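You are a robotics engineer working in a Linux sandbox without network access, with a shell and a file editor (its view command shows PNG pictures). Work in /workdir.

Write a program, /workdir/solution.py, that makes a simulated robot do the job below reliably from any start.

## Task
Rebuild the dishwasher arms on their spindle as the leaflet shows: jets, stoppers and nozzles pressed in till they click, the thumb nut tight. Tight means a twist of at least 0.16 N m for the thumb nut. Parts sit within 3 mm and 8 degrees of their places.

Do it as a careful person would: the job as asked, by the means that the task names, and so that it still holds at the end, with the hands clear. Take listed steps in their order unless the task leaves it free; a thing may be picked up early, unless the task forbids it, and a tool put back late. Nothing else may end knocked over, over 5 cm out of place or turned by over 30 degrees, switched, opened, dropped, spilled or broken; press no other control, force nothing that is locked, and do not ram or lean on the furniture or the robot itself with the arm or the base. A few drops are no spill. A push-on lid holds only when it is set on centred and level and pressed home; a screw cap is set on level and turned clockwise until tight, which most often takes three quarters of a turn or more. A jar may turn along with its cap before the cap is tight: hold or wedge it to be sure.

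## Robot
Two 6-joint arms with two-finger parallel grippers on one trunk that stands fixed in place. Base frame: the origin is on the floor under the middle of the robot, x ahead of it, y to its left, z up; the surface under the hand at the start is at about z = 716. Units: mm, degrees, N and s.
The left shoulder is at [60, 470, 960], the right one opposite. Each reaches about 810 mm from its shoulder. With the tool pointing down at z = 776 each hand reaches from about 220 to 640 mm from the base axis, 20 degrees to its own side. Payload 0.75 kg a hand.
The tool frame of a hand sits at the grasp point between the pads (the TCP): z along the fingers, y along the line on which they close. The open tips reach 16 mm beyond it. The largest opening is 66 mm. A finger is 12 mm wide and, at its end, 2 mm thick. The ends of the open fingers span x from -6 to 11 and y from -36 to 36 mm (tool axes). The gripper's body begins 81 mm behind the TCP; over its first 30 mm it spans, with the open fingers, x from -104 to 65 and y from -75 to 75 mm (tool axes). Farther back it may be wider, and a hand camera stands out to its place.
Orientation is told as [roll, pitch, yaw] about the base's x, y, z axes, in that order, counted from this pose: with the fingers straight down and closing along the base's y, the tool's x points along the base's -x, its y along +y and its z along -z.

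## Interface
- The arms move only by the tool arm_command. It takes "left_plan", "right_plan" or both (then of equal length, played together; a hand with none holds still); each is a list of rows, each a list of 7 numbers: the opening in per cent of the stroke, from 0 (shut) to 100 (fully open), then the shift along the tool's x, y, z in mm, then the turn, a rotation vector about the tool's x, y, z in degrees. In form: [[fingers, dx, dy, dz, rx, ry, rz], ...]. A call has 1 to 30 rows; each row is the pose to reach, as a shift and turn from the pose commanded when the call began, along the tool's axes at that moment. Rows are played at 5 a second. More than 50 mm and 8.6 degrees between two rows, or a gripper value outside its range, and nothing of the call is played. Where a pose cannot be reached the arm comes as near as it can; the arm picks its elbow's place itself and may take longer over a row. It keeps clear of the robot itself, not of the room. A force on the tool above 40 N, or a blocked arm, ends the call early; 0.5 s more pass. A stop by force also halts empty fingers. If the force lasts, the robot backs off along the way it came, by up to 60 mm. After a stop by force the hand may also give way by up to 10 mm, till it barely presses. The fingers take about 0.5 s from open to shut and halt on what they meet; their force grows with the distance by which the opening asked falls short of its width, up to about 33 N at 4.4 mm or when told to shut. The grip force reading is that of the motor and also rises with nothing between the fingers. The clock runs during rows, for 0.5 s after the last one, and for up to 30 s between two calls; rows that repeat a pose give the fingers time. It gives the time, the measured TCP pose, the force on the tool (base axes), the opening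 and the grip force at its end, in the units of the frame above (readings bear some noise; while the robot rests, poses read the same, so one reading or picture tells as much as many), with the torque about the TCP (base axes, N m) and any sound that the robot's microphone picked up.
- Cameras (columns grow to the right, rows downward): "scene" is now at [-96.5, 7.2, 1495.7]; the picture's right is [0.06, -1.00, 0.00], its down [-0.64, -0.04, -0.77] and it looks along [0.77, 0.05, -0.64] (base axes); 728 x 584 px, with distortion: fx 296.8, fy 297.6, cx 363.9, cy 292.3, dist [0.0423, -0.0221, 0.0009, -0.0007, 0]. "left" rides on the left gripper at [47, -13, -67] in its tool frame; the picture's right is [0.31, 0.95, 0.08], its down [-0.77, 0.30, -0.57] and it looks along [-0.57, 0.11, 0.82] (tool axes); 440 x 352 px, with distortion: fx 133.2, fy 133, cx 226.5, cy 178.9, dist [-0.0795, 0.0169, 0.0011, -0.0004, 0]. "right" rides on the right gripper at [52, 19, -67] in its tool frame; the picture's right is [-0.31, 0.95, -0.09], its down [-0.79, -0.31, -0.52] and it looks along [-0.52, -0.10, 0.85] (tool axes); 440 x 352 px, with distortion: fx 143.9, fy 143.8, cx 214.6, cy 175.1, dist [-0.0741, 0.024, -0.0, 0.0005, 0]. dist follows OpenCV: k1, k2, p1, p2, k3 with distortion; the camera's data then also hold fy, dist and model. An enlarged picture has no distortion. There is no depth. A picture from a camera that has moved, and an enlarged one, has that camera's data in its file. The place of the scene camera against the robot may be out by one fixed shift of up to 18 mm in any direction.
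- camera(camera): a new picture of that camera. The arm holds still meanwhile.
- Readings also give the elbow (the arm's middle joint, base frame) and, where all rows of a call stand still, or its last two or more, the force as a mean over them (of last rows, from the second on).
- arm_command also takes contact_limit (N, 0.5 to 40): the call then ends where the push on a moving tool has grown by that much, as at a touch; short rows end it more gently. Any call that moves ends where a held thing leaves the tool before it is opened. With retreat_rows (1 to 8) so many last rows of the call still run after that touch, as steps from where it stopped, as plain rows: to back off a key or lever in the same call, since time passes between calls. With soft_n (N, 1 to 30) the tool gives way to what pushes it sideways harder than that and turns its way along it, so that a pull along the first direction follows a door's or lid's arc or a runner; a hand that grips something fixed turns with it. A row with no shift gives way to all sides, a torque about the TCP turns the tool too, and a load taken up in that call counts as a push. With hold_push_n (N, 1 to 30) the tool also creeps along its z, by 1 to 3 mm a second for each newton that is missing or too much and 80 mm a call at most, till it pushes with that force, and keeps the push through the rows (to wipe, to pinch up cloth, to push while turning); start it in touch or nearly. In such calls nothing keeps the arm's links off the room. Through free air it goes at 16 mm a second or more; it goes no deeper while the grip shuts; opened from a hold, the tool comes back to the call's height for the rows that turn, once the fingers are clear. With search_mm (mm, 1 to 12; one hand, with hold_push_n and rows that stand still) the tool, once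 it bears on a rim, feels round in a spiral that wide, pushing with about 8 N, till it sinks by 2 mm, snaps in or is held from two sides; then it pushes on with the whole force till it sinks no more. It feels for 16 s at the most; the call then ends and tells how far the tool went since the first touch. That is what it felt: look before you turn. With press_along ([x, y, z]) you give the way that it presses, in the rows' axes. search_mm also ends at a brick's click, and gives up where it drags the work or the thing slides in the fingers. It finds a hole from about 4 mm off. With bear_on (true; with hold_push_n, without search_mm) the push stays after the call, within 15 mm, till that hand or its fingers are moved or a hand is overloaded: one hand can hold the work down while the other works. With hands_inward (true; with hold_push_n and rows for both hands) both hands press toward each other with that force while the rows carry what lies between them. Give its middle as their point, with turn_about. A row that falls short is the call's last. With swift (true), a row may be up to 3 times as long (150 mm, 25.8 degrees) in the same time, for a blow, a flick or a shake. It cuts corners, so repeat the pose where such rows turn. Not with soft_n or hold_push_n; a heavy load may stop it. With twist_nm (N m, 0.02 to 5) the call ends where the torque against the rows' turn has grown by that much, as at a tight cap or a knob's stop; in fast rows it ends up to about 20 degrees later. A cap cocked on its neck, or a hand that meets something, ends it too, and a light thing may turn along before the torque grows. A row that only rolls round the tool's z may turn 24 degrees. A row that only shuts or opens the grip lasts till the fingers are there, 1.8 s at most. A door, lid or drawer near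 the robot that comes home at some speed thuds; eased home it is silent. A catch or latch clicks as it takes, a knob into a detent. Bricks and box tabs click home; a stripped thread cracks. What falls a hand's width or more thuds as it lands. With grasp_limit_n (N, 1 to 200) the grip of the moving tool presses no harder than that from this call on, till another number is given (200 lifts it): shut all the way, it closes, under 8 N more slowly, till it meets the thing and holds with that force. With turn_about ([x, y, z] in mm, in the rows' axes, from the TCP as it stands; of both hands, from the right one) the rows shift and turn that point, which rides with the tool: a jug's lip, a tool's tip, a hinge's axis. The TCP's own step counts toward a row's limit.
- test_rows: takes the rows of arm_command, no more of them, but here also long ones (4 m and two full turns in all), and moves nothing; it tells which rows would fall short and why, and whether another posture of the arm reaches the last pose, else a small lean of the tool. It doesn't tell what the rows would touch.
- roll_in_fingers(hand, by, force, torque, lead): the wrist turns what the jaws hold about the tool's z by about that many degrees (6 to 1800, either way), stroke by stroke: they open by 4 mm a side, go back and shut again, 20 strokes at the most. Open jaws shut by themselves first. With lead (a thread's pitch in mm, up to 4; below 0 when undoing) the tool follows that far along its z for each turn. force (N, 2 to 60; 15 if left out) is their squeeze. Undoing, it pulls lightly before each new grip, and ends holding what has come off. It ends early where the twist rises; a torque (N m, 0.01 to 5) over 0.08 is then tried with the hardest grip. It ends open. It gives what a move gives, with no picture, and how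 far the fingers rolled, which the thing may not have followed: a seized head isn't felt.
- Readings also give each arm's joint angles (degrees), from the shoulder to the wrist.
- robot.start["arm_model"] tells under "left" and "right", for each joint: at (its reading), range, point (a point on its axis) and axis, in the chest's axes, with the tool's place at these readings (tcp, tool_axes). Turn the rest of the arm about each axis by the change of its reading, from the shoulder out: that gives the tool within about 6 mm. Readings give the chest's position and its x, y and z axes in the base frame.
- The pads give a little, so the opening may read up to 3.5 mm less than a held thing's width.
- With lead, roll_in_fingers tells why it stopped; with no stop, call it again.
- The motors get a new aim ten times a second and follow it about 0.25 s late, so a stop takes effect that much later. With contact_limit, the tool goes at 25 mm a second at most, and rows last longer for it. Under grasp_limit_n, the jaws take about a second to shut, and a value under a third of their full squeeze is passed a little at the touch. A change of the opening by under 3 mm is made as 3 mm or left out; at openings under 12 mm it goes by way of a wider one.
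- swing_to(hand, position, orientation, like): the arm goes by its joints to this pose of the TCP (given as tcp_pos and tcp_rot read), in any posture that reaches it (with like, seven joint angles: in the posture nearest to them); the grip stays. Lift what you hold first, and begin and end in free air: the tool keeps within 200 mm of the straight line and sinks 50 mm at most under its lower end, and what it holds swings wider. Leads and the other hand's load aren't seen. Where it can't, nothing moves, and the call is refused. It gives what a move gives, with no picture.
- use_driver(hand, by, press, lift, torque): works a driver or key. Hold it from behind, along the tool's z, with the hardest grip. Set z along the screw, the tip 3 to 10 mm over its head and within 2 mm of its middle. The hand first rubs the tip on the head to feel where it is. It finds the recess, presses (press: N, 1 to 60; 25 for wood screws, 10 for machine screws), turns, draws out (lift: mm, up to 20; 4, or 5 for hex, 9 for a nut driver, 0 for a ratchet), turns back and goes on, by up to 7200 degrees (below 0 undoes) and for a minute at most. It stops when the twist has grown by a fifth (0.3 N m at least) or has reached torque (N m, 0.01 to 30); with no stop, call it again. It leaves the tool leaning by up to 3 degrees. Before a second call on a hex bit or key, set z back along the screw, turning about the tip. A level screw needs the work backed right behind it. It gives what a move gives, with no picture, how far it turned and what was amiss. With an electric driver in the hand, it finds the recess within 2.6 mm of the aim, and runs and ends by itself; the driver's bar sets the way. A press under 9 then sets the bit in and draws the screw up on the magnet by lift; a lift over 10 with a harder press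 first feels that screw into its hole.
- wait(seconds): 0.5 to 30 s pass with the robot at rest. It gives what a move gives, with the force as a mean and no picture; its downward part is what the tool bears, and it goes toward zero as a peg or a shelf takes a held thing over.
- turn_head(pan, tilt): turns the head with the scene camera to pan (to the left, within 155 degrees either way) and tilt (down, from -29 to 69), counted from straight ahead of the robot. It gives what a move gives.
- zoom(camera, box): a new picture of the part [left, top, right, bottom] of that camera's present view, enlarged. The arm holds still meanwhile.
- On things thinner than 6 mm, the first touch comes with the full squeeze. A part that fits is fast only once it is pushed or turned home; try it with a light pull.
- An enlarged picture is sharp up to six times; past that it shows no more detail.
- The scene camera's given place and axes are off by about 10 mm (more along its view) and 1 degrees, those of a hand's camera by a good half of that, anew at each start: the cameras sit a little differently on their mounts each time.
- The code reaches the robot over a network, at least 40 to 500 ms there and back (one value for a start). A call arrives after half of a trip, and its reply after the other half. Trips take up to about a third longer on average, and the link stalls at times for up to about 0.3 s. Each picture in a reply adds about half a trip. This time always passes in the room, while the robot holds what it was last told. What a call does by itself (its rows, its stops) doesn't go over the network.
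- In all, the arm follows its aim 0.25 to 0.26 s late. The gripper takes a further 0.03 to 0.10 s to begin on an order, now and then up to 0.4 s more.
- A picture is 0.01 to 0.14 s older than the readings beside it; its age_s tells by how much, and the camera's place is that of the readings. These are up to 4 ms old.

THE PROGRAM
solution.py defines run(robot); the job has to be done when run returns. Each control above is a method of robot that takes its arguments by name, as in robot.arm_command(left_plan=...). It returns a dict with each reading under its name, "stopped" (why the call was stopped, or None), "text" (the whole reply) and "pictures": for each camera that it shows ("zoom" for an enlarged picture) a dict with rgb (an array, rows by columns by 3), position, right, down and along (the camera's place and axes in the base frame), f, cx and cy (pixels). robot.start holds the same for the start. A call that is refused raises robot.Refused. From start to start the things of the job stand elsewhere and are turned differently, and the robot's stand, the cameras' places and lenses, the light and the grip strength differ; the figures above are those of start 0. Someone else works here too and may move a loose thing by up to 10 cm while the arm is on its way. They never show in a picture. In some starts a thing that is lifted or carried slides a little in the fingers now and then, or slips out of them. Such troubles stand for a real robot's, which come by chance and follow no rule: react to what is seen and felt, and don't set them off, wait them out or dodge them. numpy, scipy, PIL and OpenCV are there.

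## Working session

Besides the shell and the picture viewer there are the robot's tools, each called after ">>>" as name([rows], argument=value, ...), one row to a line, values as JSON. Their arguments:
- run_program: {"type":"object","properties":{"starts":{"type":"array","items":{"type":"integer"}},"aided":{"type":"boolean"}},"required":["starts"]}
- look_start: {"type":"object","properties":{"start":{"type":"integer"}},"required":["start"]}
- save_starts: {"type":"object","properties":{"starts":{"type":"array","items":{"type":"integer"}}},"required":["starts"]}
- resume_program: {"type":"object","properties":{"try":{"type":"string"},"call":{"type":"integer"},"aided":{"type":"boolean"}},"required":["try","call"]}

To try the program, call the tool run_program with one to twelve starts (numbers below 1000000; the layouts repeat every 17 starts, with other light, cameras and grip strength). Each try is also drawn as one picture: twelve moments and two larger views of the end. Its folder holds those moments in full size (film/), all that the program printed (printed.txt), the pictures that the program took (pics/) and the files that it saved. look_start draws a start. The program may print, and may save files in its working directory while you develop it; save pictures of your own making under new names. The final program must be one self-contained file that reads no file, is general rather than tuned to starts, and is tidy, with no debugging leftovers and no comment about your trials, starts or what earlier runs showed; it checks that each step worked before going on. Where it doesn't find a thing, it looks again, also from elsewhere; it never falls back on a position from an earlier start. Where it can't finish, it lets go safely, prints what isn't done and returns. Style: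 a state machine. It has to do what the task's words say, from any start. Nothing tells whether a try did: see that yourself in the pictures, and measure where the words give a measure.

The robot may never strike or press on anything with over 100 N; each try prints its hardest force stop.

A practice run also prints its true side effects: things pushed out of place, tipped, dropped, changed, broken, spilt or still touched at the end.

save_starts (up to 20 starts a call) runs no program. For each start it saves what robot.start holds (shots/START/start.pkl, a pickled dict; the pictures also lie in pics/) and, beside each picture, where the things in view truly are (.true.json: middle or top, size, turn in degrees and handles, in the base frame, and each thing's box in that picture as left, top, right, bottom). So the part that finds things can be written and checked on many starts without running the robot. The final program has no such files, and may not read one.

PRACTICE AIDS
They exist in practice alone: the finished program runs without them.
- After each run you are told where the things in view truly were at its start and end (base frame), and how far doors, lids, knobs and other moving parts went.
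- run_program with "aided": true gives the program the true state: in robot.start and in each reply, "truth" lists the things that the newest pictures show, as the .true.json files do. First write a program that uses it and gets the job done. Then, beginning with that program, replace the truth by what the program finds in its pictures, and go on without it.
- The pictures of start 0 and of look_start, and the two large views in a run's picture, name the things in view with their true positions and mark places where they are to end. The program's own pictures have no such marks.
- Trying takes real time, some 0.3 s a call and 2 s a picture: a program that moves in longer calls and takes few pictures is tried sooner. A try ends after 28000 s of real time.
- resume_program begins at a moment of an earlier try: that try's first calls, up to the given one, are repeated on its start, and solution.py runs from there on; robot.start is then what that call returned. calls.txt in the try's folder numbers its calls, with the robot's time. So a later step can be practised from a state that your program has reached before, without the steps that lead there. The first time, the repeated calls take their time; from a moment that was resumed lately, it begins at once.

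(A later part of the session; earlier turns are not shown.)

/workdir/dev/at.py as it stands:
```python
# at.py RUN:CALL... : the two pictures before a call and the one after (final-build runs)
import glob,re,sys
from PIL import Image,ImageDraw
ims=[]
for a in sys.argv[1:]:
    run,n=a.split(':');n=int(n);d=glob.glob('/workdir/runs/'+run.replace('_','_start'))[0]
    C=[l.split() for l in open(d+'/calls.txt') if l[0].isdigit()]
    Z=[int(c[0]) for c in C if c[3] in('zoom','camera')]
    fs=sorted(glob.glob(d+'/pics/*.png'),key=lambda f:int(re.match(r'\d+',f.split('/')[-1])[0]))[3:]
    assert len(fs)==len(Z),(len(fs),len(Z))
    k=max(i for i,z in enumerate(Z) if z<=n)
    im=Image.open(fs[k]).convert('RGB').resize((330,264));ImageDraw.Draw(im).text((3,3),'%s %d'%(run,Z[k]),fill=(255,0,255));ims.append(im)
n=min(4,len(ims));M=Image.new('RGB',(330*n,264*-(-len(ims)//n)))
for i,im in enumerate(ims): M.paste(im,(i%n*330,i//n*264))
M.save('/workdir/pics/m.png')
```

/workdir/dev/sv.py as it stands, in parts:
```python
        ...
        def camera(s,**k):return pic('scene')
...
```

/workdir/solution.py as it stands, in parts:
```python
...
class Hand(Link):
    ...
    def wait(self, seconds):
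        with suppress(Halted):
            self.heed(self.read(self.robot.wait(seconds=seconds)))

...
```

View /workdir/pics/m.png

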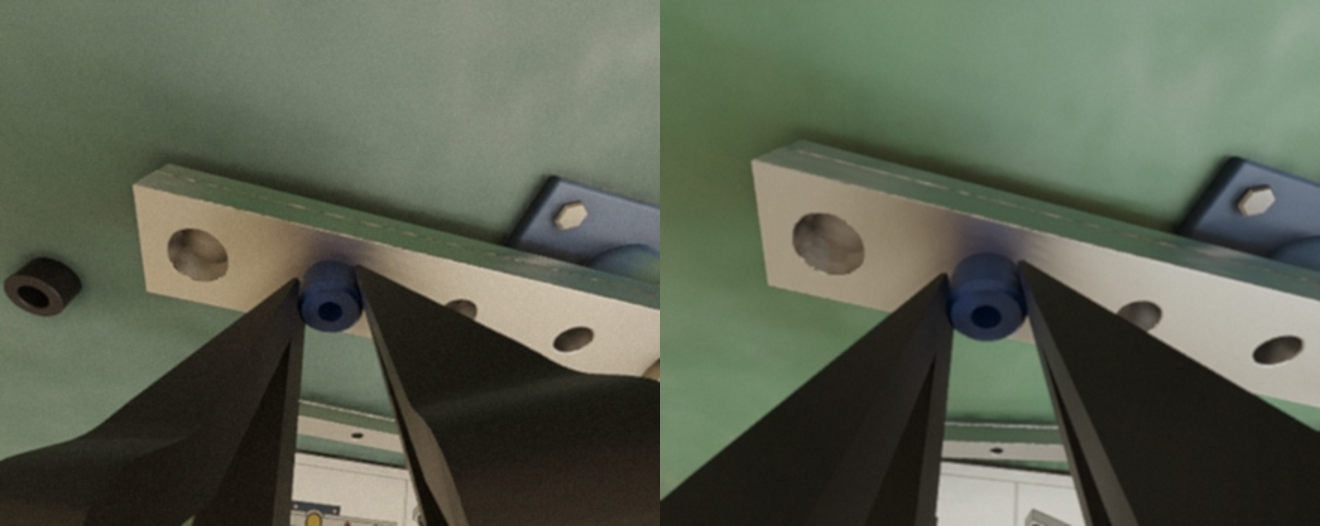

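```bash
cd /workdir && cat > /tmp/exp_head.py <<'E'
import numpy as np
def show(tag, r):
    T = [(t['name'][:8], t['centre'], t.get('tilt'), t.get('yaw')) for t in r.get('truth', []) if t['name'] in ('wash arm',) or t['name'] == 'wash jet' and t['centre'][2] > 760]
    print(tag, r.get('right_tcp_pos'), r.get('right_wrist_force'), r.get('right_gripper_width'), (r.get('stopped') or '')[50:90], r.get('heard'), T)
    return r
def row(w, dz=0, dx=0, dy=0): return [100 * w / 66, dx, dy, dz, 0, 0, 0]
E
cat /tmp/exp_head.py > solution.py; cat >> solution.py <<'E'
def run(robot):
    show('start', robot.start)
    show('wait', robot.wait(seconds=.7))
    for w in (19.6, 22.7, 25.8, 29):
        show('open', robot.arm_command(right_plan=[row(w)] * 2))
        robot.camera(camera='right')
E
```

```text
(no output)
```

>>> resume_program(try="062_start141421", call=442, aided=true)

```text
start 141421: the program ran to its end; ended at 562 s after 9 calls; force stops 0; side effects: arm wash is still touched; arm nozzle rack is still touched; arm plug2 is still touched; picture: runs/064_start141421/film.png
truly, at the start (base frame, mm): thrust washer middle [519.0, 42.0, 722.0], turned -114.0 degrees; wash arm middle [545.0, -168.0, 732.0], turned -106.0 degrees; spacer bush middle [510.0, -421.0, 727.0], turned -126.0 degrees; rinse arm middle [617.0, -176.0, 729.0], turned -100.0 degrees; wash jet middle [402.0, 160.0, 736.0], turned 60.0 degrees; wash jet middle [397.0, -405.0, 736.0], turned -38.0 degrees; wash jet middle [435.0, 129.0, 736.0], turned 96.0 degrees; wash jet middle [346.0, -369.0, 736.0], turned -159.0 degrees; wash jet middle [353.0, -412.0, 736.0], turned -128.0 degrees; wash jet middle [390.0, -362.0, 736.0], turned 84.0 degrees; clean-out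 stopper middle [434.0, -354.0, 736.0], turned 27.0 degrees; clean-out stopper middle [442.0, -398.0, 736.0], turned -160.0 degrees; rinse nozzle middle [404.0, 97.0, 736.0], turned -114.0 degrees; rinse nozzle middle [467.0, 98.0, 736.0], turned -33.0 degrees; rinse nozzle middle [437.0, 66.0, 736.0], turned -24.0 degrees; rinse nozzle middle [372.0, 128.0, 736.0], turned -158.0 degrees
truly, at the end (base frame, mm): wash arm middle [465.0, -160.0, 774.0], turned 86.0 degrees; spacer bush middle [510.0, -421.0, 727.0], turned -126.0 degrees; rinse arm middle [617.0, -176.0, 729.0], turned -100.0 degrees; wash jet middle [402.0, 160.0, 736.0], turned 60.0 degrees; wash jet middle [356.0, -99.0, 736.0], turned 78.0 degrees; wash jet middle [435.0, 129.0, 736.0], turned 96.0 degrees; wash jet middle [456.0, -294.0, 776.0], turned -57.0 degrees; wash jet middle [381.0, -137.0, 737.0], turned -12.0 degrees; wash jet middle [319.0, -124.0, 736.0], turned -162.0 degrees; clean-out stopper middle [520.0, -546.0, 730.0], turned 60.0 degrees; clean-out stopper middle [330.0, -62.0, 736.0], turned -44.0 degrees; rinse nozzle middle [404.0, 97.0, 736.0], turned -114.0 degrees; rinse nozzle middle [467.0, 98.0, 736.0], turned -33.0 degrees; rinse nozzle middle [437.0, 66.0, 736.0], turned -24.0 degrees; rinse nozzle middle [372.0, 128.0, 736.0], turned -158.0 degrees; thumb nut middle [625.0, 126.0, 728.0], turned -111.0 degrees
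start [456.8, -294.9, 792.5] [-1.4, 0.0, 3.7] 16.5  None [('wash arm', [465.0, -160.0, 774.0], 3, 86.0), ('wash jet', [455.0, -295.0, 775.0], 3, -57.0)]
wait [456.9, -294.9, 792.5] [5.3, 3.2, 4.2] 16.5  None [('wash arm', [465.0, -160.0, 774.0], 3, 86.0), ('wash jet', [455.0, -295.0, 775.0], 3, -57.0)]
open [457.0, -295.2, 792.5] [5.5, 2.1, 1.7] 19.5  None [('wash arm', [465.0, -160.0, 774.0], 2, 86.0), ('wash jet', [456.0, -295.0, 777.0], 2, -57.0)]
open [457.0, -295.3, 792.5] [1.8, -0.4, 1.6] 22.5  None [('wash arm', [465.0, -160.0, 774.0], 2, 86.0), ('wash jet', [456.0, -294.0, 777.0], 2, -57.0)]
open [457.4, -294.6, 792.3] [7.1, 3.5, 1.3] 25.2  None [('wash arm', [465.0, -160.0, 774.0], 2, 86.0), ('wash jet', [456.0, -294.0, 777.0], 2, -57.0)]
open [456.9, -294.7, 792.3] [-0.3, 0.0, -0.4] 29.4  None [('wash arm', [465.0, -160.0, 774.0], 2, 86.0), ('wash jet', [456.0, -294.0, 776.0], 2, -57.0)]
```

```bash
cd /workdir && dev/build.sh final; cat dev/build.sh; ls dev; cat dev/dev*.py 2>/dev/null | head -120; cat runs/062_start2052/printed.txt
```

```text
2332 solution.py
#!/bin/bash
# build.sh [final | dev | experiment.py]
cd /workdir
if [ "$1" = final ]; then cat src/[a-y]_*.py | grep -v '^ *log(' > solution.py
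elif [ "$1" = dev ]; then cat src/[a-y]_*.py dev/debug.py > solution.py
else cat src/[a-y]_*.py "$1" dev/debug.py > solution.py; fi
python3 -m py_compile solution.py && wc -l solution.py
aim.py
an1.py
an2.py
at.py
base0.py
build.sh
cf.py
clr.py
crop.py
data.py
debug.py
ed.py
feas.py
fin.py
jd.py
jd2.py
jumps.py
kin0.py
lg
lib.py
lint.py
mc.py
mont.py
off.py
off1.py
off2.py
off3.py
off4.py
off5.py
off6.py
ortho0.py
ov
pic.py
pl.py
pr.py
pre1.py
reach.py
reach2.py
reach3.py
rel.py
replay.py
resume.sh
rp.py
rub.py
sid.py
sm
snap.py
st.py
st2.py
st3.py
stray.py
sv.py
t1.py
t10.py
t11.py
t12.py
t13.py
t14.py
t15.py
t16.py
t17.py
t2.py
t3.py
t4.py
t5.py
t6.py
t7.py
t8.py
t9.py
tr.py
u.py
variant.py
x1.py
x10.py
x11.py
x12.py
x13.py
x14.py
x15.py
x16.py
x17.py
x18.py
x19.py
x2.py
x20.py
x21.py
x22.py
x3.py
x4.py
x5.py
x6.py
x7.py
x8.py
x9.py
x90.py
x91.py
xv.py
Not done: 1 x thumb nut not fitted, the wash arm is not in line, the rinse arm is not in line. Last trouble: the thumb nut is not where it should be.
```

```bash
cd /workdir && python3 dev/at.py 062_2052:1690 062_2052:1699 062_2052:1719 062_2052:1801 062_2052:1900 062_2052:1935 062_2052:2039 062_2052:2148 062_2052:2194 062_2052:2238 062_2052:2315 062_2052:2358 062_2052:2396 062_2052:2482 062_2052:2523 062_2052:2581
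```

```text
(no output)
```

View /workdir/pics/m.png

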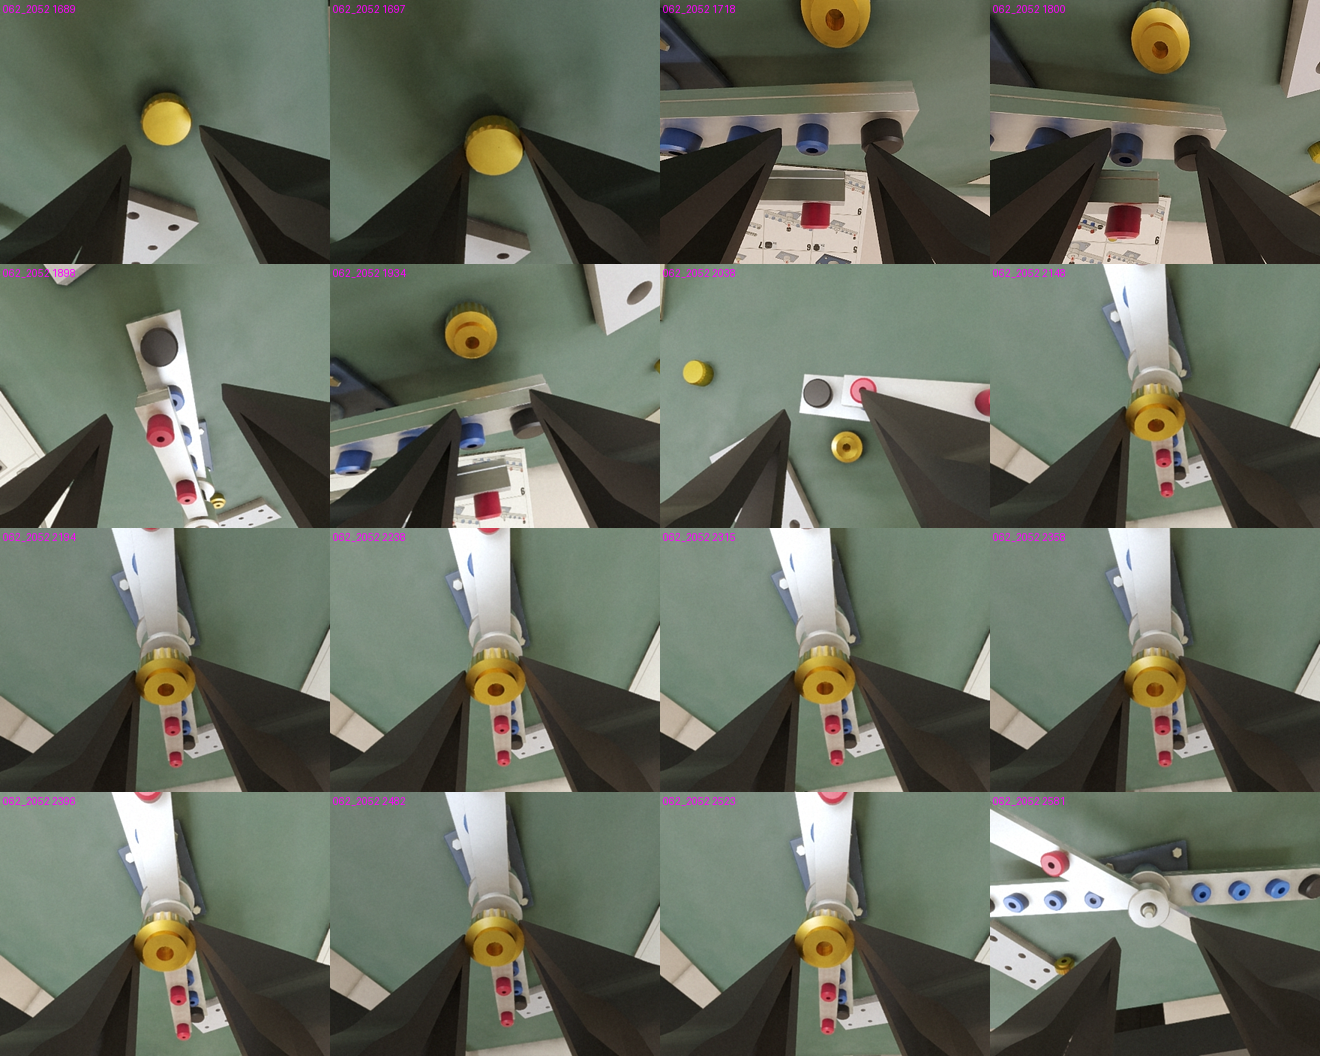

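```bash
cd /workdir && cat src/b_solids.py src/e_view.py
```

```text
# ---------------------------------------------------------------- solids and their outlines

# For each paint, the mix of red, green, blue and warmth that is higher inside an outline than outside.
BRIGHT, BLACK, BLUE, RED, YELLOW, NAVY, BRASS = range(7)
PAINT_MIX = np.array([[.5, 0, .5, 0], [.2, -1.3, -.1, 0], [-.8, 0, .6, 0], [.6, -.8, 0, 0], [.8, 0, -.8, 0],
                      [-.3, -1, 1, 0], [0, 0, 0, 1]], np.float32)


def ring(radius, spacing):
    """Outward and tangent directions round a level circle."""
    count = int(np.clip(2 * np.pi * radius / spacing, 12, 72))
    angles = (np.arange(count) + .5) * 2 * np.pi / count
    outward = np.c_[np.cos(angles), np.sin(angles), np.zeros(count)]
    return outward, np.cross(UP, outward)


def slab_span(start, rays, low, high):
    """Where rays enter and leave the range low..high of one coordinate."""
    rays = np.where(np.abs(rays) < 1e-9, 1e-9, rays)
    first, second = (low - start) / rays, (high - start) / rays
    return np.minimum(first, second), np.maximum(first, second)


class Solid:
    """A convex piece of a thing, in the thing's frame."""
    paint, bevels, corners = BLACK, (0.0, 0.0), None

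    def outline(self, eye, spacing):
        """The edges to look for from the eye: runs of points, tangents and outward directions."""
        return []

    def hides(self, eye, rays, grow):
        """Where rays from the eye enter and leave the solid, grown by so much."""
        return np.ones(len(rays)), np.zeros(len(rays))


class Block(Solid):
    """A centred box, seen by the rim of its top."""

    def __init__(self, paint, long, wide, bottom, top):
        self.paint = paint
        self.low, self.high = np.array([-long / 2, -wide / 2, bottom]), np.array([long / 2, wide / 2, top])
        self.corners = np.array(list(itertools.product(*zip(self.low, self.high))))

    def outline(self, eye, spacing):
        parts = []
        for axis, side in itertools.product((0, 1), (-1, 1)):
            along, outward = np.eye(3)[axis], side * np.eye(3)[1 - axis]
            half = self.high[axis] - 1.5
            steps = np.linspace(-half, half, int(np.clip(2 * half / spacing, 3, 130)))
            points = outward * self.high[1 - axis] + UP * self.high[2] + steps[:, None] * along
            parts.append((points, np.tile(along, (len(steps), 1)), np.tile(outward, (len(steps), 1))))
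        return parts

    def hides(self, eye, rays, grow):
        spans = [slab_span(eye[i], rays[:, i], self.low[i] - grow, self.high[i] + grow) for i in range(3)]
        return np.max([s[0] for s in spans], 0), np.min([s[1] for s in spans], 0)


class Slab(Block):
    """A painted box, seen by its silhouette."""

    def outline(self, eye, spacing):
        return [(points - UP * (self.high - self.low) * ((eye - points[0]) @ outward[0] > 0), tangents, outward)
                for points, tangents, outward in super().outline(eye, spacing)]


class Post(Solid):
    """An upright cylinder that only hides what is behind it."""

    def __init__(self, paint, diameter, bottom, top, x=0.0, y=0.0):
        self.paint, self.radius, self.bottom, self.top = paint, diameter / 2, bottom, top
        self.centre = np.array([x, y, 0.0])
        self.corners = np.vstack([self.centre + ring(self.radius, 5)[0] * self.radius + UP * z for z in (bottom, top)])

    def hides(self, eye, rays, grow):
        offset = (eye - self.centre)[:2]
        a = (rays[:, :2] ** 2).sum(1) + 1e-9
        b = rays[:, :2] @ offset
        square = b * b - a * (offset @ offset - (self.radius + grow) ** 2)
        root = np.where(square > 0, np.sqrt(np.abs(square)), -1.0)
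        enter, leave = slab_span(eye[2], rays[:, 2], self.bottom - grow, self.top + grow)
        return np.maximum(enter, (-b - root) / a), np.minimum(leave, (-b + root) / a)


class Disc(Post):
    """A cylinder with mirroring sides, seen by the rim of its top."""

    def outline(self, eye, spacing):
        outward, tangents = ring(self.radius, spacing)
        return [(self.centre + outward * self.radius + UP * self.top, tangents, outward)]


class Drum(Post):
    """A painted cylinder with bevelled ends, seen by its silhouette."""

    def __init__(self, paint, diameter, bottom, top, bevels=(0.0, 0.0)):
        super().__init__(paint, diameter, bottom, top)
        self.bevels = bevels

    def outline(self, eye, spacing):
        outward, tangents = ring(self.radius, spacing)
        (lower, upper), r = self.bevels, self.radius
        corners = [(r - lower, self.bottom), (r, self.bottom + lower), (r, self.top - upper), (r - upper, self.top)]
        faces = [(0, -1), (1, -1), (1, 0), (1, 1), (0, 1)]
        parts = []
        for (radius, z), before, after in zip(corners, faces, faces[1:]):
            points = outward * radius + UP * z
            normals = [outward * side + UP * rise for side, rise in (before, after)]
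            facing = [((eye - points) * normal).sum(1) > 0 for normal in normals]
            edge = facing[0] != facing[1]
            parts.append((points[edge], tangents[edge], unit(normals[0] + normals[1])[edge]))
        away = length(eye[:2])
        if away > 1.5 * r:
            low, high = self.bottom + lower, self.top - upper
            count = int(np.clip((high - low) * away / length(eye) / spacing, 1, 12))
            heights = low + (np.arange(count) + .5) / count * (high - low)
            for side in (-1, 1):
                normal = turn(UP * (heading(eye) + side * np.arccos(r / away)))[:, 0]
                parts.append((normal * r + heights[:, None] * UP, np.tile(UP, (count, 1)), np.tile(normal, (count, 1))))
        return parts


class Step(Drum):
    """One of two drums of a piece: where it shows against its mate, there is no edge."""
    mate = None

    def outline(self, eye, spacing):
        return [tuple(column[np.greater(*self.mate.hides(eye, run[0] - eye, .3))] for column in run)
                for run in super().outline(eye, spacing)]


class Hole(Solid):
    """The mouth of a bore in a top face."""

    def __init__(self, paint, diameter, z, x=0.0):
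        self.paint, self.radius, self.centre = paint, diameter / 2, np.array([x, 0.0, z])

    def outline(self, eye, spacing):
        if eye[2] <= self.centre[2]:
            return []
        outward, tangents = ring(self.radius, spacing)
        return [(self.centre + outward * self.radius, tangents, -outward)]


class Hull(Solid):
    """The hull of rectangles, each given as its z, its span in x and its span in y."""

    def __init__(self, sections, side=1):
        self.side = side
        self.corners = np.array([(x, side * y, z) for z, xs, ys in sections for x in xs for y in ys], float)
        self.planes = ConvexHull(self.corners).equations

    def hides(self, eye, rays, grow):
        speed = rays @ self.planes[:, :3].T + 1e-9
        cross = (grow - self.planes @ np.r_[eye, 1]) / speed
        return np.where(speed < 0, cross, -np.inf).max(1), np.where(speed > 0, cross, np.inf).min(1)


class Blade(Hull):
    """The tapered end of a finger, seen by three of its edges."""

    def outline(self, eye, spacing):
        edges = [((7.46, 1.87, 16), (.202, .44, -1), (1, 1, 0), 2, 30)]
        if self.side * eye[1] < -6:
            edges += [((-2.46, -.07, 16), (-.354, .098, -1), (-1, 0, 0), 2, 40),
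                      ((2.5, -.07, 16), (.5, 0, 0), (0, 0, 1), -7, 7)]
        mirror = np.array([1, self.side, 1])
        parts = []
        for origin, along, outward, first, last in edges:
            points = origin + np.arange(first, last + .1, 2)[:, None] * along
            parts.append(tuple(np.broadcast_to(v, points.shape) * mirror for v in (points, along, outward)))
        return parts


# ---------------------------------------------------------------- fitting outlines to pictures

MATCH = .55         # the share of an outline that must lie on edges
HIDDEN, FAIR_MATCH, GOOD_MATCH = .45, .65, .8
FEWEST_POINTS = 10  # with less of an outline in sight, a picture tells nothing of the thing

Outline = namedtuple('Outline', 'pixels normals paints owners flow')


def camera_pose(picture):
    axes = np.c_[picture['right'], picture['down'], picture['along']]
    return frame(picture['position'], Rotation.from_matrix(axes).as_matrix())


def enlarged(robot, camera, size, middle, half):
    """A picture of the part of a camera's view that reaches so far from a pixel, moved inside the view if need be."""
    middle = np.clip(middle, half + 1, size - half - 1)
    return robot.zoom(camera=camera, box=np.r_[middle - half, middle + half].tolist())['pictures']['zoom']


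def with_warmth(colours, floor, scale):
    """The colours with a fourth channel that tells red from blue whatever the shading."""
    red, blue = colours[..., 0], colours[..., 2]
    return np.dstack([colours, scale * (red - blue) / (red + blue + floor)])


def slopes(rgb, blur):
    """For each pixel and paint, the direction in which the paint fades: of unit length on a clear edge."""
    smooth = with_warmth(cv2.GaussianBlur(rgb, (0, 0), blur), 30, 120)
    across, down = (cv2.Sobel(smooth, -1, 1 - axis, axis, scale=-1 / 8) @ PAINT_MIX.T for axis in (0, 1))
    size = np.sqrt(across ** 2 + down ** 2 + 6)
    return across / size, down / size


def balanced(rgb):
    """The picture without its cast toward red or blue."""
    pixels = rgb[::4, ::4].reshape(-1, 3) + 1.0
    red, _, blue = pixels[pixels[:, 1] >= np.median(pixels[:, 1])].T
    return (rgb * np.median(red / blue) ** np.array([-.5, 0, .5])).astype(np.float32)


class View:
    """An undistorted picture, with the link of the camera that took it and the things that may show in it."""

    def __init__(self, picture, camera, things):
        self.rgb, self.camera, self.things, self.belief = balanced(picture['rgb']), camera, things, camera.belief
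        self.focal, self.centre = picture['f'], np.array([picture['cx'], picture['cy']])
        self.size = np.array(self.rgb.shape[1::-1])
        self.light = cv2.GaussianBlur((self.rgb / 255) ** 2.2, (0, 0), .8)
        self.slopes = [slope.astype(np.float16) for slope in slopes(self.rgb, 2)]

    def project(self, points):
        """Pixels of points, and how far inside the picture they are."""
        seen = apply(inverse(self.camera.pose()), points)
        pixels = seen[..., :2] / np.maximum(seen[..., 2:], 1e-3) * self.focal + self.centre
        return pixels, np.minimum(pixels, self.size - 1 - pixels).min(-1)

    def in_sight(self, points, owners, things):
        eye = self.camera.pose()[:3, 3]
        clear = np.ones(len(points), bool)
        for index, thing in enumerate(things + [other for other in self.things if other.found and other not in things]):
            back = inverse(thing.pose())
            start = apply(back, eye)
            rays = apply(back, points) - start
            for solid in thing.kind.bodies:
                enter, leave = solid.hides(start, rays, .7)
                behind = (enter < leave) & (leave > 0) & (enter < 1)
                if isinstance(solid, Hull):
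                    clear &= ~behind | (owners == index)
                elif behind.any():
                    core_enter, core_leave = solid.hides(start, rays, -.3 - max(solid.bevels))
                    clear &= ~(behind & ((leave < 1) | (core_enter < np.minimum(core_leave, 1))))
        return clear

    def outline(self, things):
        """Where the belief puts the things' edges, and how they move in the picture as the belief changes."""
        camera = self.camera.pose()
        rows = [np.zeros((0, 11))]
        for index, thing in enumerate(things):
            pose = thing.pose()
            eye = apply(inverse(pose), camera[:3, 3])
            spacing = min(length(eye) / self.focal * (4 if thing.kind.paint == BRIGHT else 2.5), 3)
            for solid in thing.kind.solids:
                for points, tangents, outward in solid.outline(eye, spacing):
                    rows.append(np.c_[apply(pose, points), tangents @ pose[:3, :3].T, outward @ pose[:3, :3].T,
                                      np.tile((solid.paint, index), (len(points), 1))])
        rows = np.vstack(rows)
        sharp = (rows[:, :3] - camera[:3, 3]) @ camera[:3, 2] < 1.3 * self.focal
        rows = rows[sharp & (self.project(rows[:, :3])[1] > 3)]
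        rows = rows[self.in_sight(rows[:, :3], rows[:, 10], things)]
        points = rows[:, :3]
        seen = apply(inverse(camera), points)
        slants = seen[:, :2] / seen[:, 2:]
        gain = (camera[:3, :2].T - slants[..., None] * camera[:3, 2]) * self.focal / seen[:, 2:, None]
        normals = unit(np.einsum('nij,nj->ni', gain, rows[:, 3:6]))[:, ::-1] * (1, -1)
        normals *= np.sign(np.einsum('ni,nij,nj->n', normals, gain, rows[:, 6:9]))[:, None]
        paints, owners = rows[:, 9:].T.astype(int)
        levers = np.concatenate([gain, np.cross(points[:, None], gain)], 2)
        flow = np.zeros((len(points), 2, len(self.belief.mean)))
        own_motion = self.camera.motion()
        for index in np.unique(owners):
            flow[owners == index] = levers[owners == index] @ (things[index].motion() - own_motion)
        return Outline(self.project(points)[0], normals, paints, owners, flow)

    def rough_match(self, outline, root, seed):
        """The likeliest draw from the belief that lays the outline near edges."""
        pixels, normals, paints, _, flow = (values[::len(outline.pixels) // 300 + 1] for values in outline)
        flow = flow.reshape(2 * len(pixels), -1) @ root
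        modes = np.linalg.eigh(flow.T @ flow)[1]
        shifts = flow @ modes
        wide = np.abs(shifts).max(0) > 1.5
        if not wide.any():
            return np.zeros(root.shape[1])
        dice = np.random.default_rng(seed)
        best = np.zeros((1, wide.sum()))
        for scatter in (1.3, .5, .2, .07):
            draws = np.resize(best, (1200, wide.sum()))
            draws[len(best):] += scatter * dice.standard_normal(draws[len(best):].shape)
            moved = pixels + (draws @ shifts[:, wide].T).reshape(len(draws), -1, 2)
            x, y = np.clip(moved + .5, 0, self.size - 1).astype(int).T
            fit = sum(slope[y, x, paints[:, None]] * normal[:, None] for slope, normal in zip(self.slopes, normals.T))
            best = draws[np.argsort(.5 * (draws ** 2).sum(1) - (np.maximum(fit, 0) ** 3).sum(0))[:12]]
        return modes[:, wide] @ best[0]

    def nearest_edges(self, outline, reach):
        """How far outward of each point an edge of its paint lies, in pixels, and how clear it is, from 0 to 1."""
        steps = np.arange(-reach - 1, reach + 1.01, .5)
        places = (outline.pixels[:, None] + steps[:, None] * outline.normals[:, None]).astype(np.float32)
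        light = cv2.remap(self.light, places, None, cv2.INTER_CUBIC, borderMode=cv2.BORDER_REPLICATE)
        exposure = 116 / (np.abs(light).mean((1, 2))[:, None] + .003) ** .55
        paint = np.einsum('nsc,nc->ns', with_warmth(light, .012, 60 / exposure), PAINT_MIX[outline.paints]) * exposure
        fall = paint[:, :-2] - paint[:, 2:]
        before, here, after = fall[:, :-2], fall[:, 1:-1], fall[:, 2:]
        peaks = np.where((here >= before) & (here > after) & (here > 3), here, 0)
        best = np.arange(len(peaks)), (peaks * np.exp(-(steps[2:-2] / reach) ** 2)).argmax(1)
        fine = .25 * (before[best] - after[best]) / np.minimum(before[best] - 2 * here[best] + after[best], -1e-6)
        return steps[2:-2][best[1]] + np.clip(fine, -.5, .5), np.minimum(peaks[best] / 6, 1)

    def match(self, things, seed=0):
        """Fits the things' outlines. Gives each one's score and the belief that follows from those that match."""
        prior, root = self.belief.mean, self.belief.root()
        outline = self.outline(things)
        if len(outline.pixels) < FEWEST_POINTS:
            return {}, prior, self.belief.cov
        draw = self.rough_match(outline, root, seed)
        for reach in (6, 3, 2):
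            self.belief.mean = prior + root @ draw
            outline = self.outline(things)
            self.belief.mean = prior
            if len(outline.pixels) < FEWEST_POINTS:
                return {}, prior, self.belief.cov
            offsets, clearness = self.nearest_edges(outline, reach)
            gain = np.einsum('ni,nij->nj', outline.normals, outline.flow) @ root
            wanted = offsets + gain @ draw
            counts = np.bincount(outline.owners, minlength=len(things))
            trust = clearness * 4 / (1 + counts[outline.owners] / 80)
            for scale in np.geomspace(reach / 2, .5, 4):
                weights = trust / (1 + ((wanted - gain @ draw) / scale) ** 2)
                draw = np.linalg.solve(gain.T * weights @ gain + np.eye(len(draw)), gain.T * weights @ wanted)
        hits = np.bincount(outline.owners, clearness * (np.abs(wanted - gain @ draw) < 1.2), len(things))
        shares = hits / np.maximum(counts, FEWEST_POINTS) + [thing.credit() for thing in things]
        weights *= shares[outline.owners] >= MATCH
        doubt = np.linalg.inv(gain.T * weights @ gain + np.eye(len(draw)))
        scores = {thing: share for thing, share, count in zip(things, shares, counts) if count >= FEWEST_POINTS}
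        return scores, prior + root @ doubt @ (gain.T * weights @ wanted), root @ doubt @ root.T

    def lock_on(self, things):
        """Updates a belief that may be far out from the best of many fits, if the things match in it as a whole."""
        scores, mean, cov = max((self.match(things, seed) for seed in range(16)), key=lambda fit: sum(fit[0].values()))
        log('RES lock', len(scores), round(np.mean(list(scores.values()) or 0), 2))
        if sum(scores.values()) > FAIR_MATCH * len(scores):
            self.belief.mean, self.belief.cov = mean, cov

    def absorb(self, things):
        """Updates the belief from the things that match; gives the score of each thing in sight."""
        scores = {}
        while things:
            latest, self.belief.mean, self.belief.cov = self.match(things)
            scores.update(latest)
            things = [thing for thing, score in latest.items() if score < MATCH]
            if len(things) == len(latest):
                break
        return scores
```

```bash
cd /workdir && cat src/g_bench.py src/d_belief.py
```

```text
# ---------------------------------------------------------------- where things are

BENCH_HEIGHT = 720
DARK_SEAM = .3      # of the light on either side
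TILES = list(itertools.product((350, 650), (-470, -110, 250)))
TILE_CORNERS = np.array([(x, y, 0) for x in (-160, 160) for y in (-190, 190)])


class Trouble(Exception):
    """A step didn't work out."""


class Halted(Trouble):
    """An arm stopped on force, which its own friction can bring about."""


class Lost(Trouble):
    """A thing doesn't show where it is believed to be."""


class Bench:
    """Keeps track of the things on the bench."""

    def __init__(self, robot):
        self.robot, self.belief = robot, Belief()
        self.base = Link(self.belief, None, frame(-UP * BENCH_HEIGHT), spread(25, 10, .2, 1.5))
        self.camera = Link(self.belief, self.base, frame(), spread(14, 14, 1.2, 1.2))
        self.things, self.hands, self.fingers = [], [], []
        self.spindle, self.wash_arm, self.rinse_arm = map(self.add, (SPINDLE, WASH_ARM, RINSE_ARM))
        self.large = [self.spindle, self.add(RACK), self.add(RACK), self.wash_arm, self.rinse_arm]
        self.small = [self.add(kind) for kind in [WASHER, BUSH, NUT, NUT] + [JET] * 6 + [STOPPER] * 2 + [NOZZLE] * 4]
        self.scene = None
        self.clutter = np.zeros(CHART.shape[:2])        # the heights of all that is not known
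        self.foreign = np.zeros(CHART.shape[:2], bool)  # where there is what surely doesn't belong to the job
        self.cap = np.zeros(CHART.shape[:2], bool)      # where the brass cap is

    def add(self, kind):
        self.things.append(Thing(self.belief, kind))
        return self.things[-1]

    def known(self):
        return [thing for thing in self.things if thing.found]

    def riders(self, thing):
        """The thing and all that is on it."""
        return [thing] + [other for other in self.known() if other is not thing and other.rides_on(thing)]

    def all_of(self, kind):
        return [thing for thing in self.known() if thing.kind is kind]

    def deck(self):
        return apply(self.base.pose(), DECK)

    def aim_head(self, pan=-12, tilt=52):
        self.robot.turn_head(pan=pan, tilt=tilt)
        self.scene = self.robot.camera(camera='scene')['pictures']['scene']
        self.camera.local = camera_pose(self.scene)
        self.camera.loosen(spread(2, 2, .2, .2))

    def view_of(self, points):
        """An enlarged picture from the scene camera that takes in the points."""
        seen = apply(inverse(self.camera.pose()), points)
        pixels = seen[:, :2] / seen[:, 2:] * self.scene['f'] + (self.scene['cx'], self.scene['cy'])
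        size = np.array(self.scene['rgb'].shape[1::-1])
        half = size / 2 * np.clip((np.ptp(pixels, axis=0) / size).max(), 1 / 6, .9)
        picture = enlarged(self.robot, 'scene', size, (pixels.min(0) + pixels.max(0)) / 2, half)
        return View(picture, self.camera, self.things)

    def survey(self, seats=()):
        """Checks the known things with the scene camera, and looks for the others, also in these seats."""
        views = [self.view_of(TILE_CORNERS + (x, y, 0)) for x, y in TILES]
        self.verify(views)
        if self.spindle.found:
            self.check_arms(seats)
        self.find(views, seats)
        self.clutter = Chart(views, self.deck(), 0).clutter(self.known())
        if self.known() == self.things:
            self.foreign = self.clutter > 0

    def find(self, views, seats):
        for thing in self.large:
            if not thing.found:
                self.find_large(thing, views)
        self.find_small(views, seats)
        self.sort_brass()
        self.find_fallen(views)

    def check_arms(self, seats=()):
        """Sees how the arms are turned on the spindle, and whether one that was lost is in its seat."""
        view = self.view_of(self.spindle.pose()[:3, 3] + UP * 70 + ring(200, 50)[0] * 200)
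        for arm in self.wash_arm, self.rinse_arm:
            places = [seat.place for seat in seats if seat.kind is arm.kind and not arm.found]
            if arm.parent:
                arm.unsettle(5)
                places = [arm.local[:3, 3]] * int(view.absorb(self.riders(self.spindle)).get(arm, 0) < MATCH)
            self.choose([(arm, self.spindle, flat(*place, yaw * DEG), spread(.5, 1, .5, 3))
                         for place in places for yaw in range(0, 360, 6)], [view], MATCH)

    def verify(self, views):
        """Forgets the loose things that no longer show at their places."""
        loose = [thing for thing in self.known() if not thing.rides_on(self.spindle)]
        for thing in loose:
            if not thing.parent:
                thing.loosen(spread(2, 0, 0, 1.5))
        scores = [view.absorb(self.known()) for view in views]
        for thing in loose:
            thing.found = max(seen.get(thing, 0) for seen in scores) >= MATCH and (thing.parent or thing).found

    def choose(self, options, views, least):
        """Puts a thing at the best of the options (thing, parent, pose, deviations), if that one matches."""
        def ranked(thing):
            return sorted(views, key=lambda view: -view.project(thing.pose()[:3, 3])[1])

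        def score(thing, *place):
            before = thing.parent, thing.local, self.belief.mean.copy(), self.belief.cov.copy()
            thing.put(*place)
            best_views = {view.camera: view for view in ranked(thing)[::-1]}
            shares = [share for view in best_views.values()
                      for share in view.match(self.riders(thing))[0].values() or [HIDDEN]]
            thing.parent, thing.local, self.belief.mean, self.belief.cov = before
            return np.mean(shares)

        scores = [score(*option) for option in options]
        if max(scores, default=0) < least:
            return None
        thing, *place = options[np.argmax(scores)]
        thing.put(*place)
        thing.found = True
        for view in ranked(thing):
            view.absorb(self.riders(thing))
        return thing

    def sort_brass(self):
        """Tells the thumb nut from a cap like it: the nut stands on a narrower foot, which casts a dark seam."""
        def seam(thing):
            middle = thing.pose()[:3, 3]
            view = self.view_of(middle + NUT.corners)
            toward = heading(self.camera.pose()[:3, 3] - middle)
            rim = [middle + turn(UP * (toward + angle))[:, 0] * NUT.width / 2 for angle in np.linspace(-.8, .8, 25)]
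            pixels = view.project(rim + np.linspace(8, -6, 40)[:, None, None] * UP)[0]
            red = cv2.blur(cv2.remap(view.light[..., 0], pixels.astype(np.float32), None, cv2.INTER_LINEAR), (5, 2))
            log('RES seam', middle[:2].round(), round(np.median(red.min(0) / np.minimum(red[:6].mean(0), red[-6:].mean(0))), 2))
            return np.median(red.min(0) / np.minimum(red[:6].mean(0), red[-6:].mean(0)))

        if sum(thing.kind is NUT for thing in self.things) > 1:
            seams = {thing: seam(thing) for thing in self.all_of(NUT) if not thing.parent}
            if len(seams) > 1 or max(seams.values(), default=0) > DARK_SEAM:
                cap = max(seams, key=seams.get)
                self.cap = widened(patch(apply(cap.pose(), NUT.corners)), 20) > 0
                self.things.remove(cap)
                self.small.remove(cap)

    def find_large(self, thing, views):
        chart = Chart(views, self.deck())
        poses = chart.likely_poses(thing.kind, chart.shadow(other for other in self.large[1:] if other.found))
        self.choose([(thing, None, pose, spread(15, 0, 0, 2)) for pose in poses], views, MATCH)
        if not thing.found and thing.kind in ARMS:      # it may rest on something
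            self.choose([(thing, None, pose, spread(15, 8, 4, 3)) for pose in poses], views, MATCH)

    def missing(self, kind):
        return [thing for thing in self.small if thing.kind is kind and not thing.found][:1]

    def blobs(self, chart, kind, least=70):
        known = chart.shadow(thing for thing in self.small if thing.found)
        return chart.blobs(kind.paint, (widened(known, 4) > 0) | self.foreign | self.cap, least)

    def find_small(self, views, seats):
        """Looks for small parts that stand in a seat or, as the loose ones do at first, on the bench."""
        chart = Chart(views, self.deck())
        in_racks = [Seat(kind, rack, place) for kind in PLUGS for rack in self.all_of(RACK) for place in RACK_SEATS]
        for kind, holder, place in [*in_racks, *seats]:
            top, play = apply(holder.pose(), place) + UP * kind.height, spread(.7, .2 if holder.kind is RACK else 4, 1)
            for thing in self.missing(kind):
                if any(length(top - chart.along_sight(blob, top[2])) < 14 for blob in self.blobs(chart, kind)):
                    self.choose([(thing, holder, frame(place), play)], views, MATCH)
        for kind in WASHER, BUSH, NUT, NUT:
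            self.choose([(thing, None, flat(*chart.along_sight(blob, kind.height / 2)[:2]), spread(5))
                         for thing in self.missing(kind) for blob in self.blobs(chart, kind)], views, GOOD_MATCH)

    def spots_under(self, chart, blob, height):
        """Where a part may rest that shows as this blob and has its middle so high: on the bench or a flat thing."""
        slabs = [(thing.pose(), thing.kind.solids[0].high) for thing in self.large if thing.found]
        for level in {0, *(pose[2, 3] + corner[2] for pose, corner in slabs)}:
            spot = chart.along_sight(blob, level + height) - UP * height
            if level == max([pose[2, 3] + corner[2] for pose, corner in slabs if pose[2, 3] < level + 20
                             and (np.abs(apply(inverse(pose), spot)) < corner)[:2].all()], default=0):
                yield spot

    def ways_to_lie(self, kind, spots):
        """Options for a missing part of this kind, or of one that looks like it."""
        return [(thing, None, pose, spread(4, .7, 1.5, 12)) for spot in spots for alike in LOOK_ALIKE if kind in alike
                for other in alike for thing in self.missing(other) for pose in other.ways_to_rest(spot)]

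    def find_fallen(self, views):
        """Looks for small parts in any way that they may lie. One view leaves that in doubt."""
        chart = Chart(views, self.deck())
        for kind in [thing.kind for thing in self.small if not thing.found]:
            spots = [spot for blob in self.blobs(chart, kind, .45 * kind.width ** 2)
                     for spot in self.spots_under(chart, blob, 10)]
            thing = self.choose(self.ways_to_lie(kind, spots), views, FAIR_MATCH)
            if thing:
                thing.doubts = [spot for spot in spots if length(spot - thing.pose()[:3, 3]) < 40]
                log('RES fallen', thing.kind.name, thing.pose()[:3, 3], thing.pose()[:3, 2])


# ---------------------------------------------------------------- what is believed

MM_AND_DEGREES = np.array([1, 1, 1, DEG, DEG, DEG])
ARM_PLAY = np.array([.3, .3, .3, .1, .8, .3])   # a held spray arm turns mostly about the fingers' closing line


def spread(level=0.0, height=0.0, tilt=0.0, yaw=0.0):
    """Standard deviations of a pose, in mm and degrees."""
    return np.array([level, level, height, tilt, tilt, yaw], float)


class Belief:
    """Mean and covariance of all that is uncertain: the robot's errors and the places of things."""

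    def __init__(self):
        self.mean, self.cov = np.zeros(0), np.zeros((0, 0))

    def add(self, deviations):
        span = slice(len(self.mean), len(self.mean) + len(deviations))
        self.mean, self.cov = np.pad(self.mean, (0, len(deviations))), np.pad(self.cov, (0, len(deviations)))
        self.loosen(span, deviations)
        return span

    def loosen(self, span, deviations, keep=1.0):
        self.mean[span] *= keep
        self.cov[span] *= keep
        self.cov[:, span] *= keep
        self.cov[span, span] += np.diag(np.square(deviations))

    def root(self):
        """A matrix that turns unit noise into noise with this covariance."""
        values, vectors = np.linalg.eigh(self.cov)
        return vectors[:, values > 1e-9] * np.sqrt(values[values > 1e-9])


def twists(origins, axes):
    """Columns of speed at the bench's origin and of turn, for a degree about each axis."""
    return np.c_[np.cross(origins, axes), axes].T * DEG


class Link:
    """A frame that rides on a parent (None is the bench top), at an uncertain offset."""

    def __init__(self, belief, parent=None, local=frame(), deviations=spread()):
        self.belief, self.parent, self.local = belief, parent, local
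        self.span = belief.add(deviations)

    def put(self, parent, local, deviations):
        self.parent, self.local = parent, local
        self.belief.loosen(self.span, deviations, keep=0)

    def hang_on(self, parent):
        """Lets the frame ride on another parent, from where it is now."""
        pose, motion = self.pose(), self.motion()
        self.parent, self.local = parent, inverse(parent.pose()) @ pose if parent else pose
        self.belief.mean[self.span] = 0
        riding, change = self.motion(), np.eye(len(self.belief.mean))
        change[self.span] += np.linalg.solve(riding[:, self.span], motion - riding)
        self.belief.cov = change @ self.belief.cov @ change.T

    def level(self, deviations):
        """Takes the frame to lie level again: on the bench top, or at the height where it was put on its parent."""
        offset = self.offset()
        self.put(self.parent, flat(*offset[:2, 3], self.local[2, 3] if self.parent else 0, yaw_of(offset)), deviations)

    def rides_on(self, link):
        return self is link or bool(self.parent) and self.parent.rides_on(link)

    def loosen(self, deviations):
        self.belief.loosen(self.span, deviations)

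    def step(self):
        return self.belief.mean[self.span] * MM_AND_DEGREES

    def offset(self):
        return nudged(self.local, self.step())

    def pose(self):
        return self.parent.pose() @ self.offset() if self.parent else self.offset()

    def motion(self):
        """The frame's twist for a unit change in each entry of the belief."""
        if self.parent:
            motion, axes = self.parent.motion(), self.parent.pose()[:3, :3]
        else:
            motion, axes = np.zeros((6, len(self.belief.mean))), np.eye(3)
        motion[:, self.span] = np.c_[np.r_[axes, np.zeros((3, 3))], twists(self.pose()[:3, 3], axes.T)]
        return motion


class Thing(Link):
    def __init__(self, belief, kind, parent=None):
        super().__init__(belief, parent)
        self.kind, self.found = kind, False
        self.doubts = []        # the spots on which it may rest, while that isn't sure

    def forget(self):
        self.hang_on(None)
        self.found = False

    def in_hand(self):
        return bool(self.parent) and not isinstance(self.parent, Thing)

    def credit(self):
        """What the fingers feel need not show as well as what has to be found."""
        return .2 * (self.in_hand() and self.kind.width > 0)

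    def unsettle(self, much=1.0):
        """Allows for the thing to have moved in the ways that its support leaves open."""
        if not self.parent:
            self.loosen(much * spread(1, 0, 0, .6))
        elif self.in_hand():
            self.loosen(much * (ARM_PLAY if self.kind in ARMS else spread(.3, .3, .8, .8)))
        elif self.parent.kind is SPINDLE:
            self.loosen(much * spread(.05, .05, .1, .6))
        else:
            self.loosen(much * spread(.05, .2, .4))
            self.parent.unsettle(much)
```

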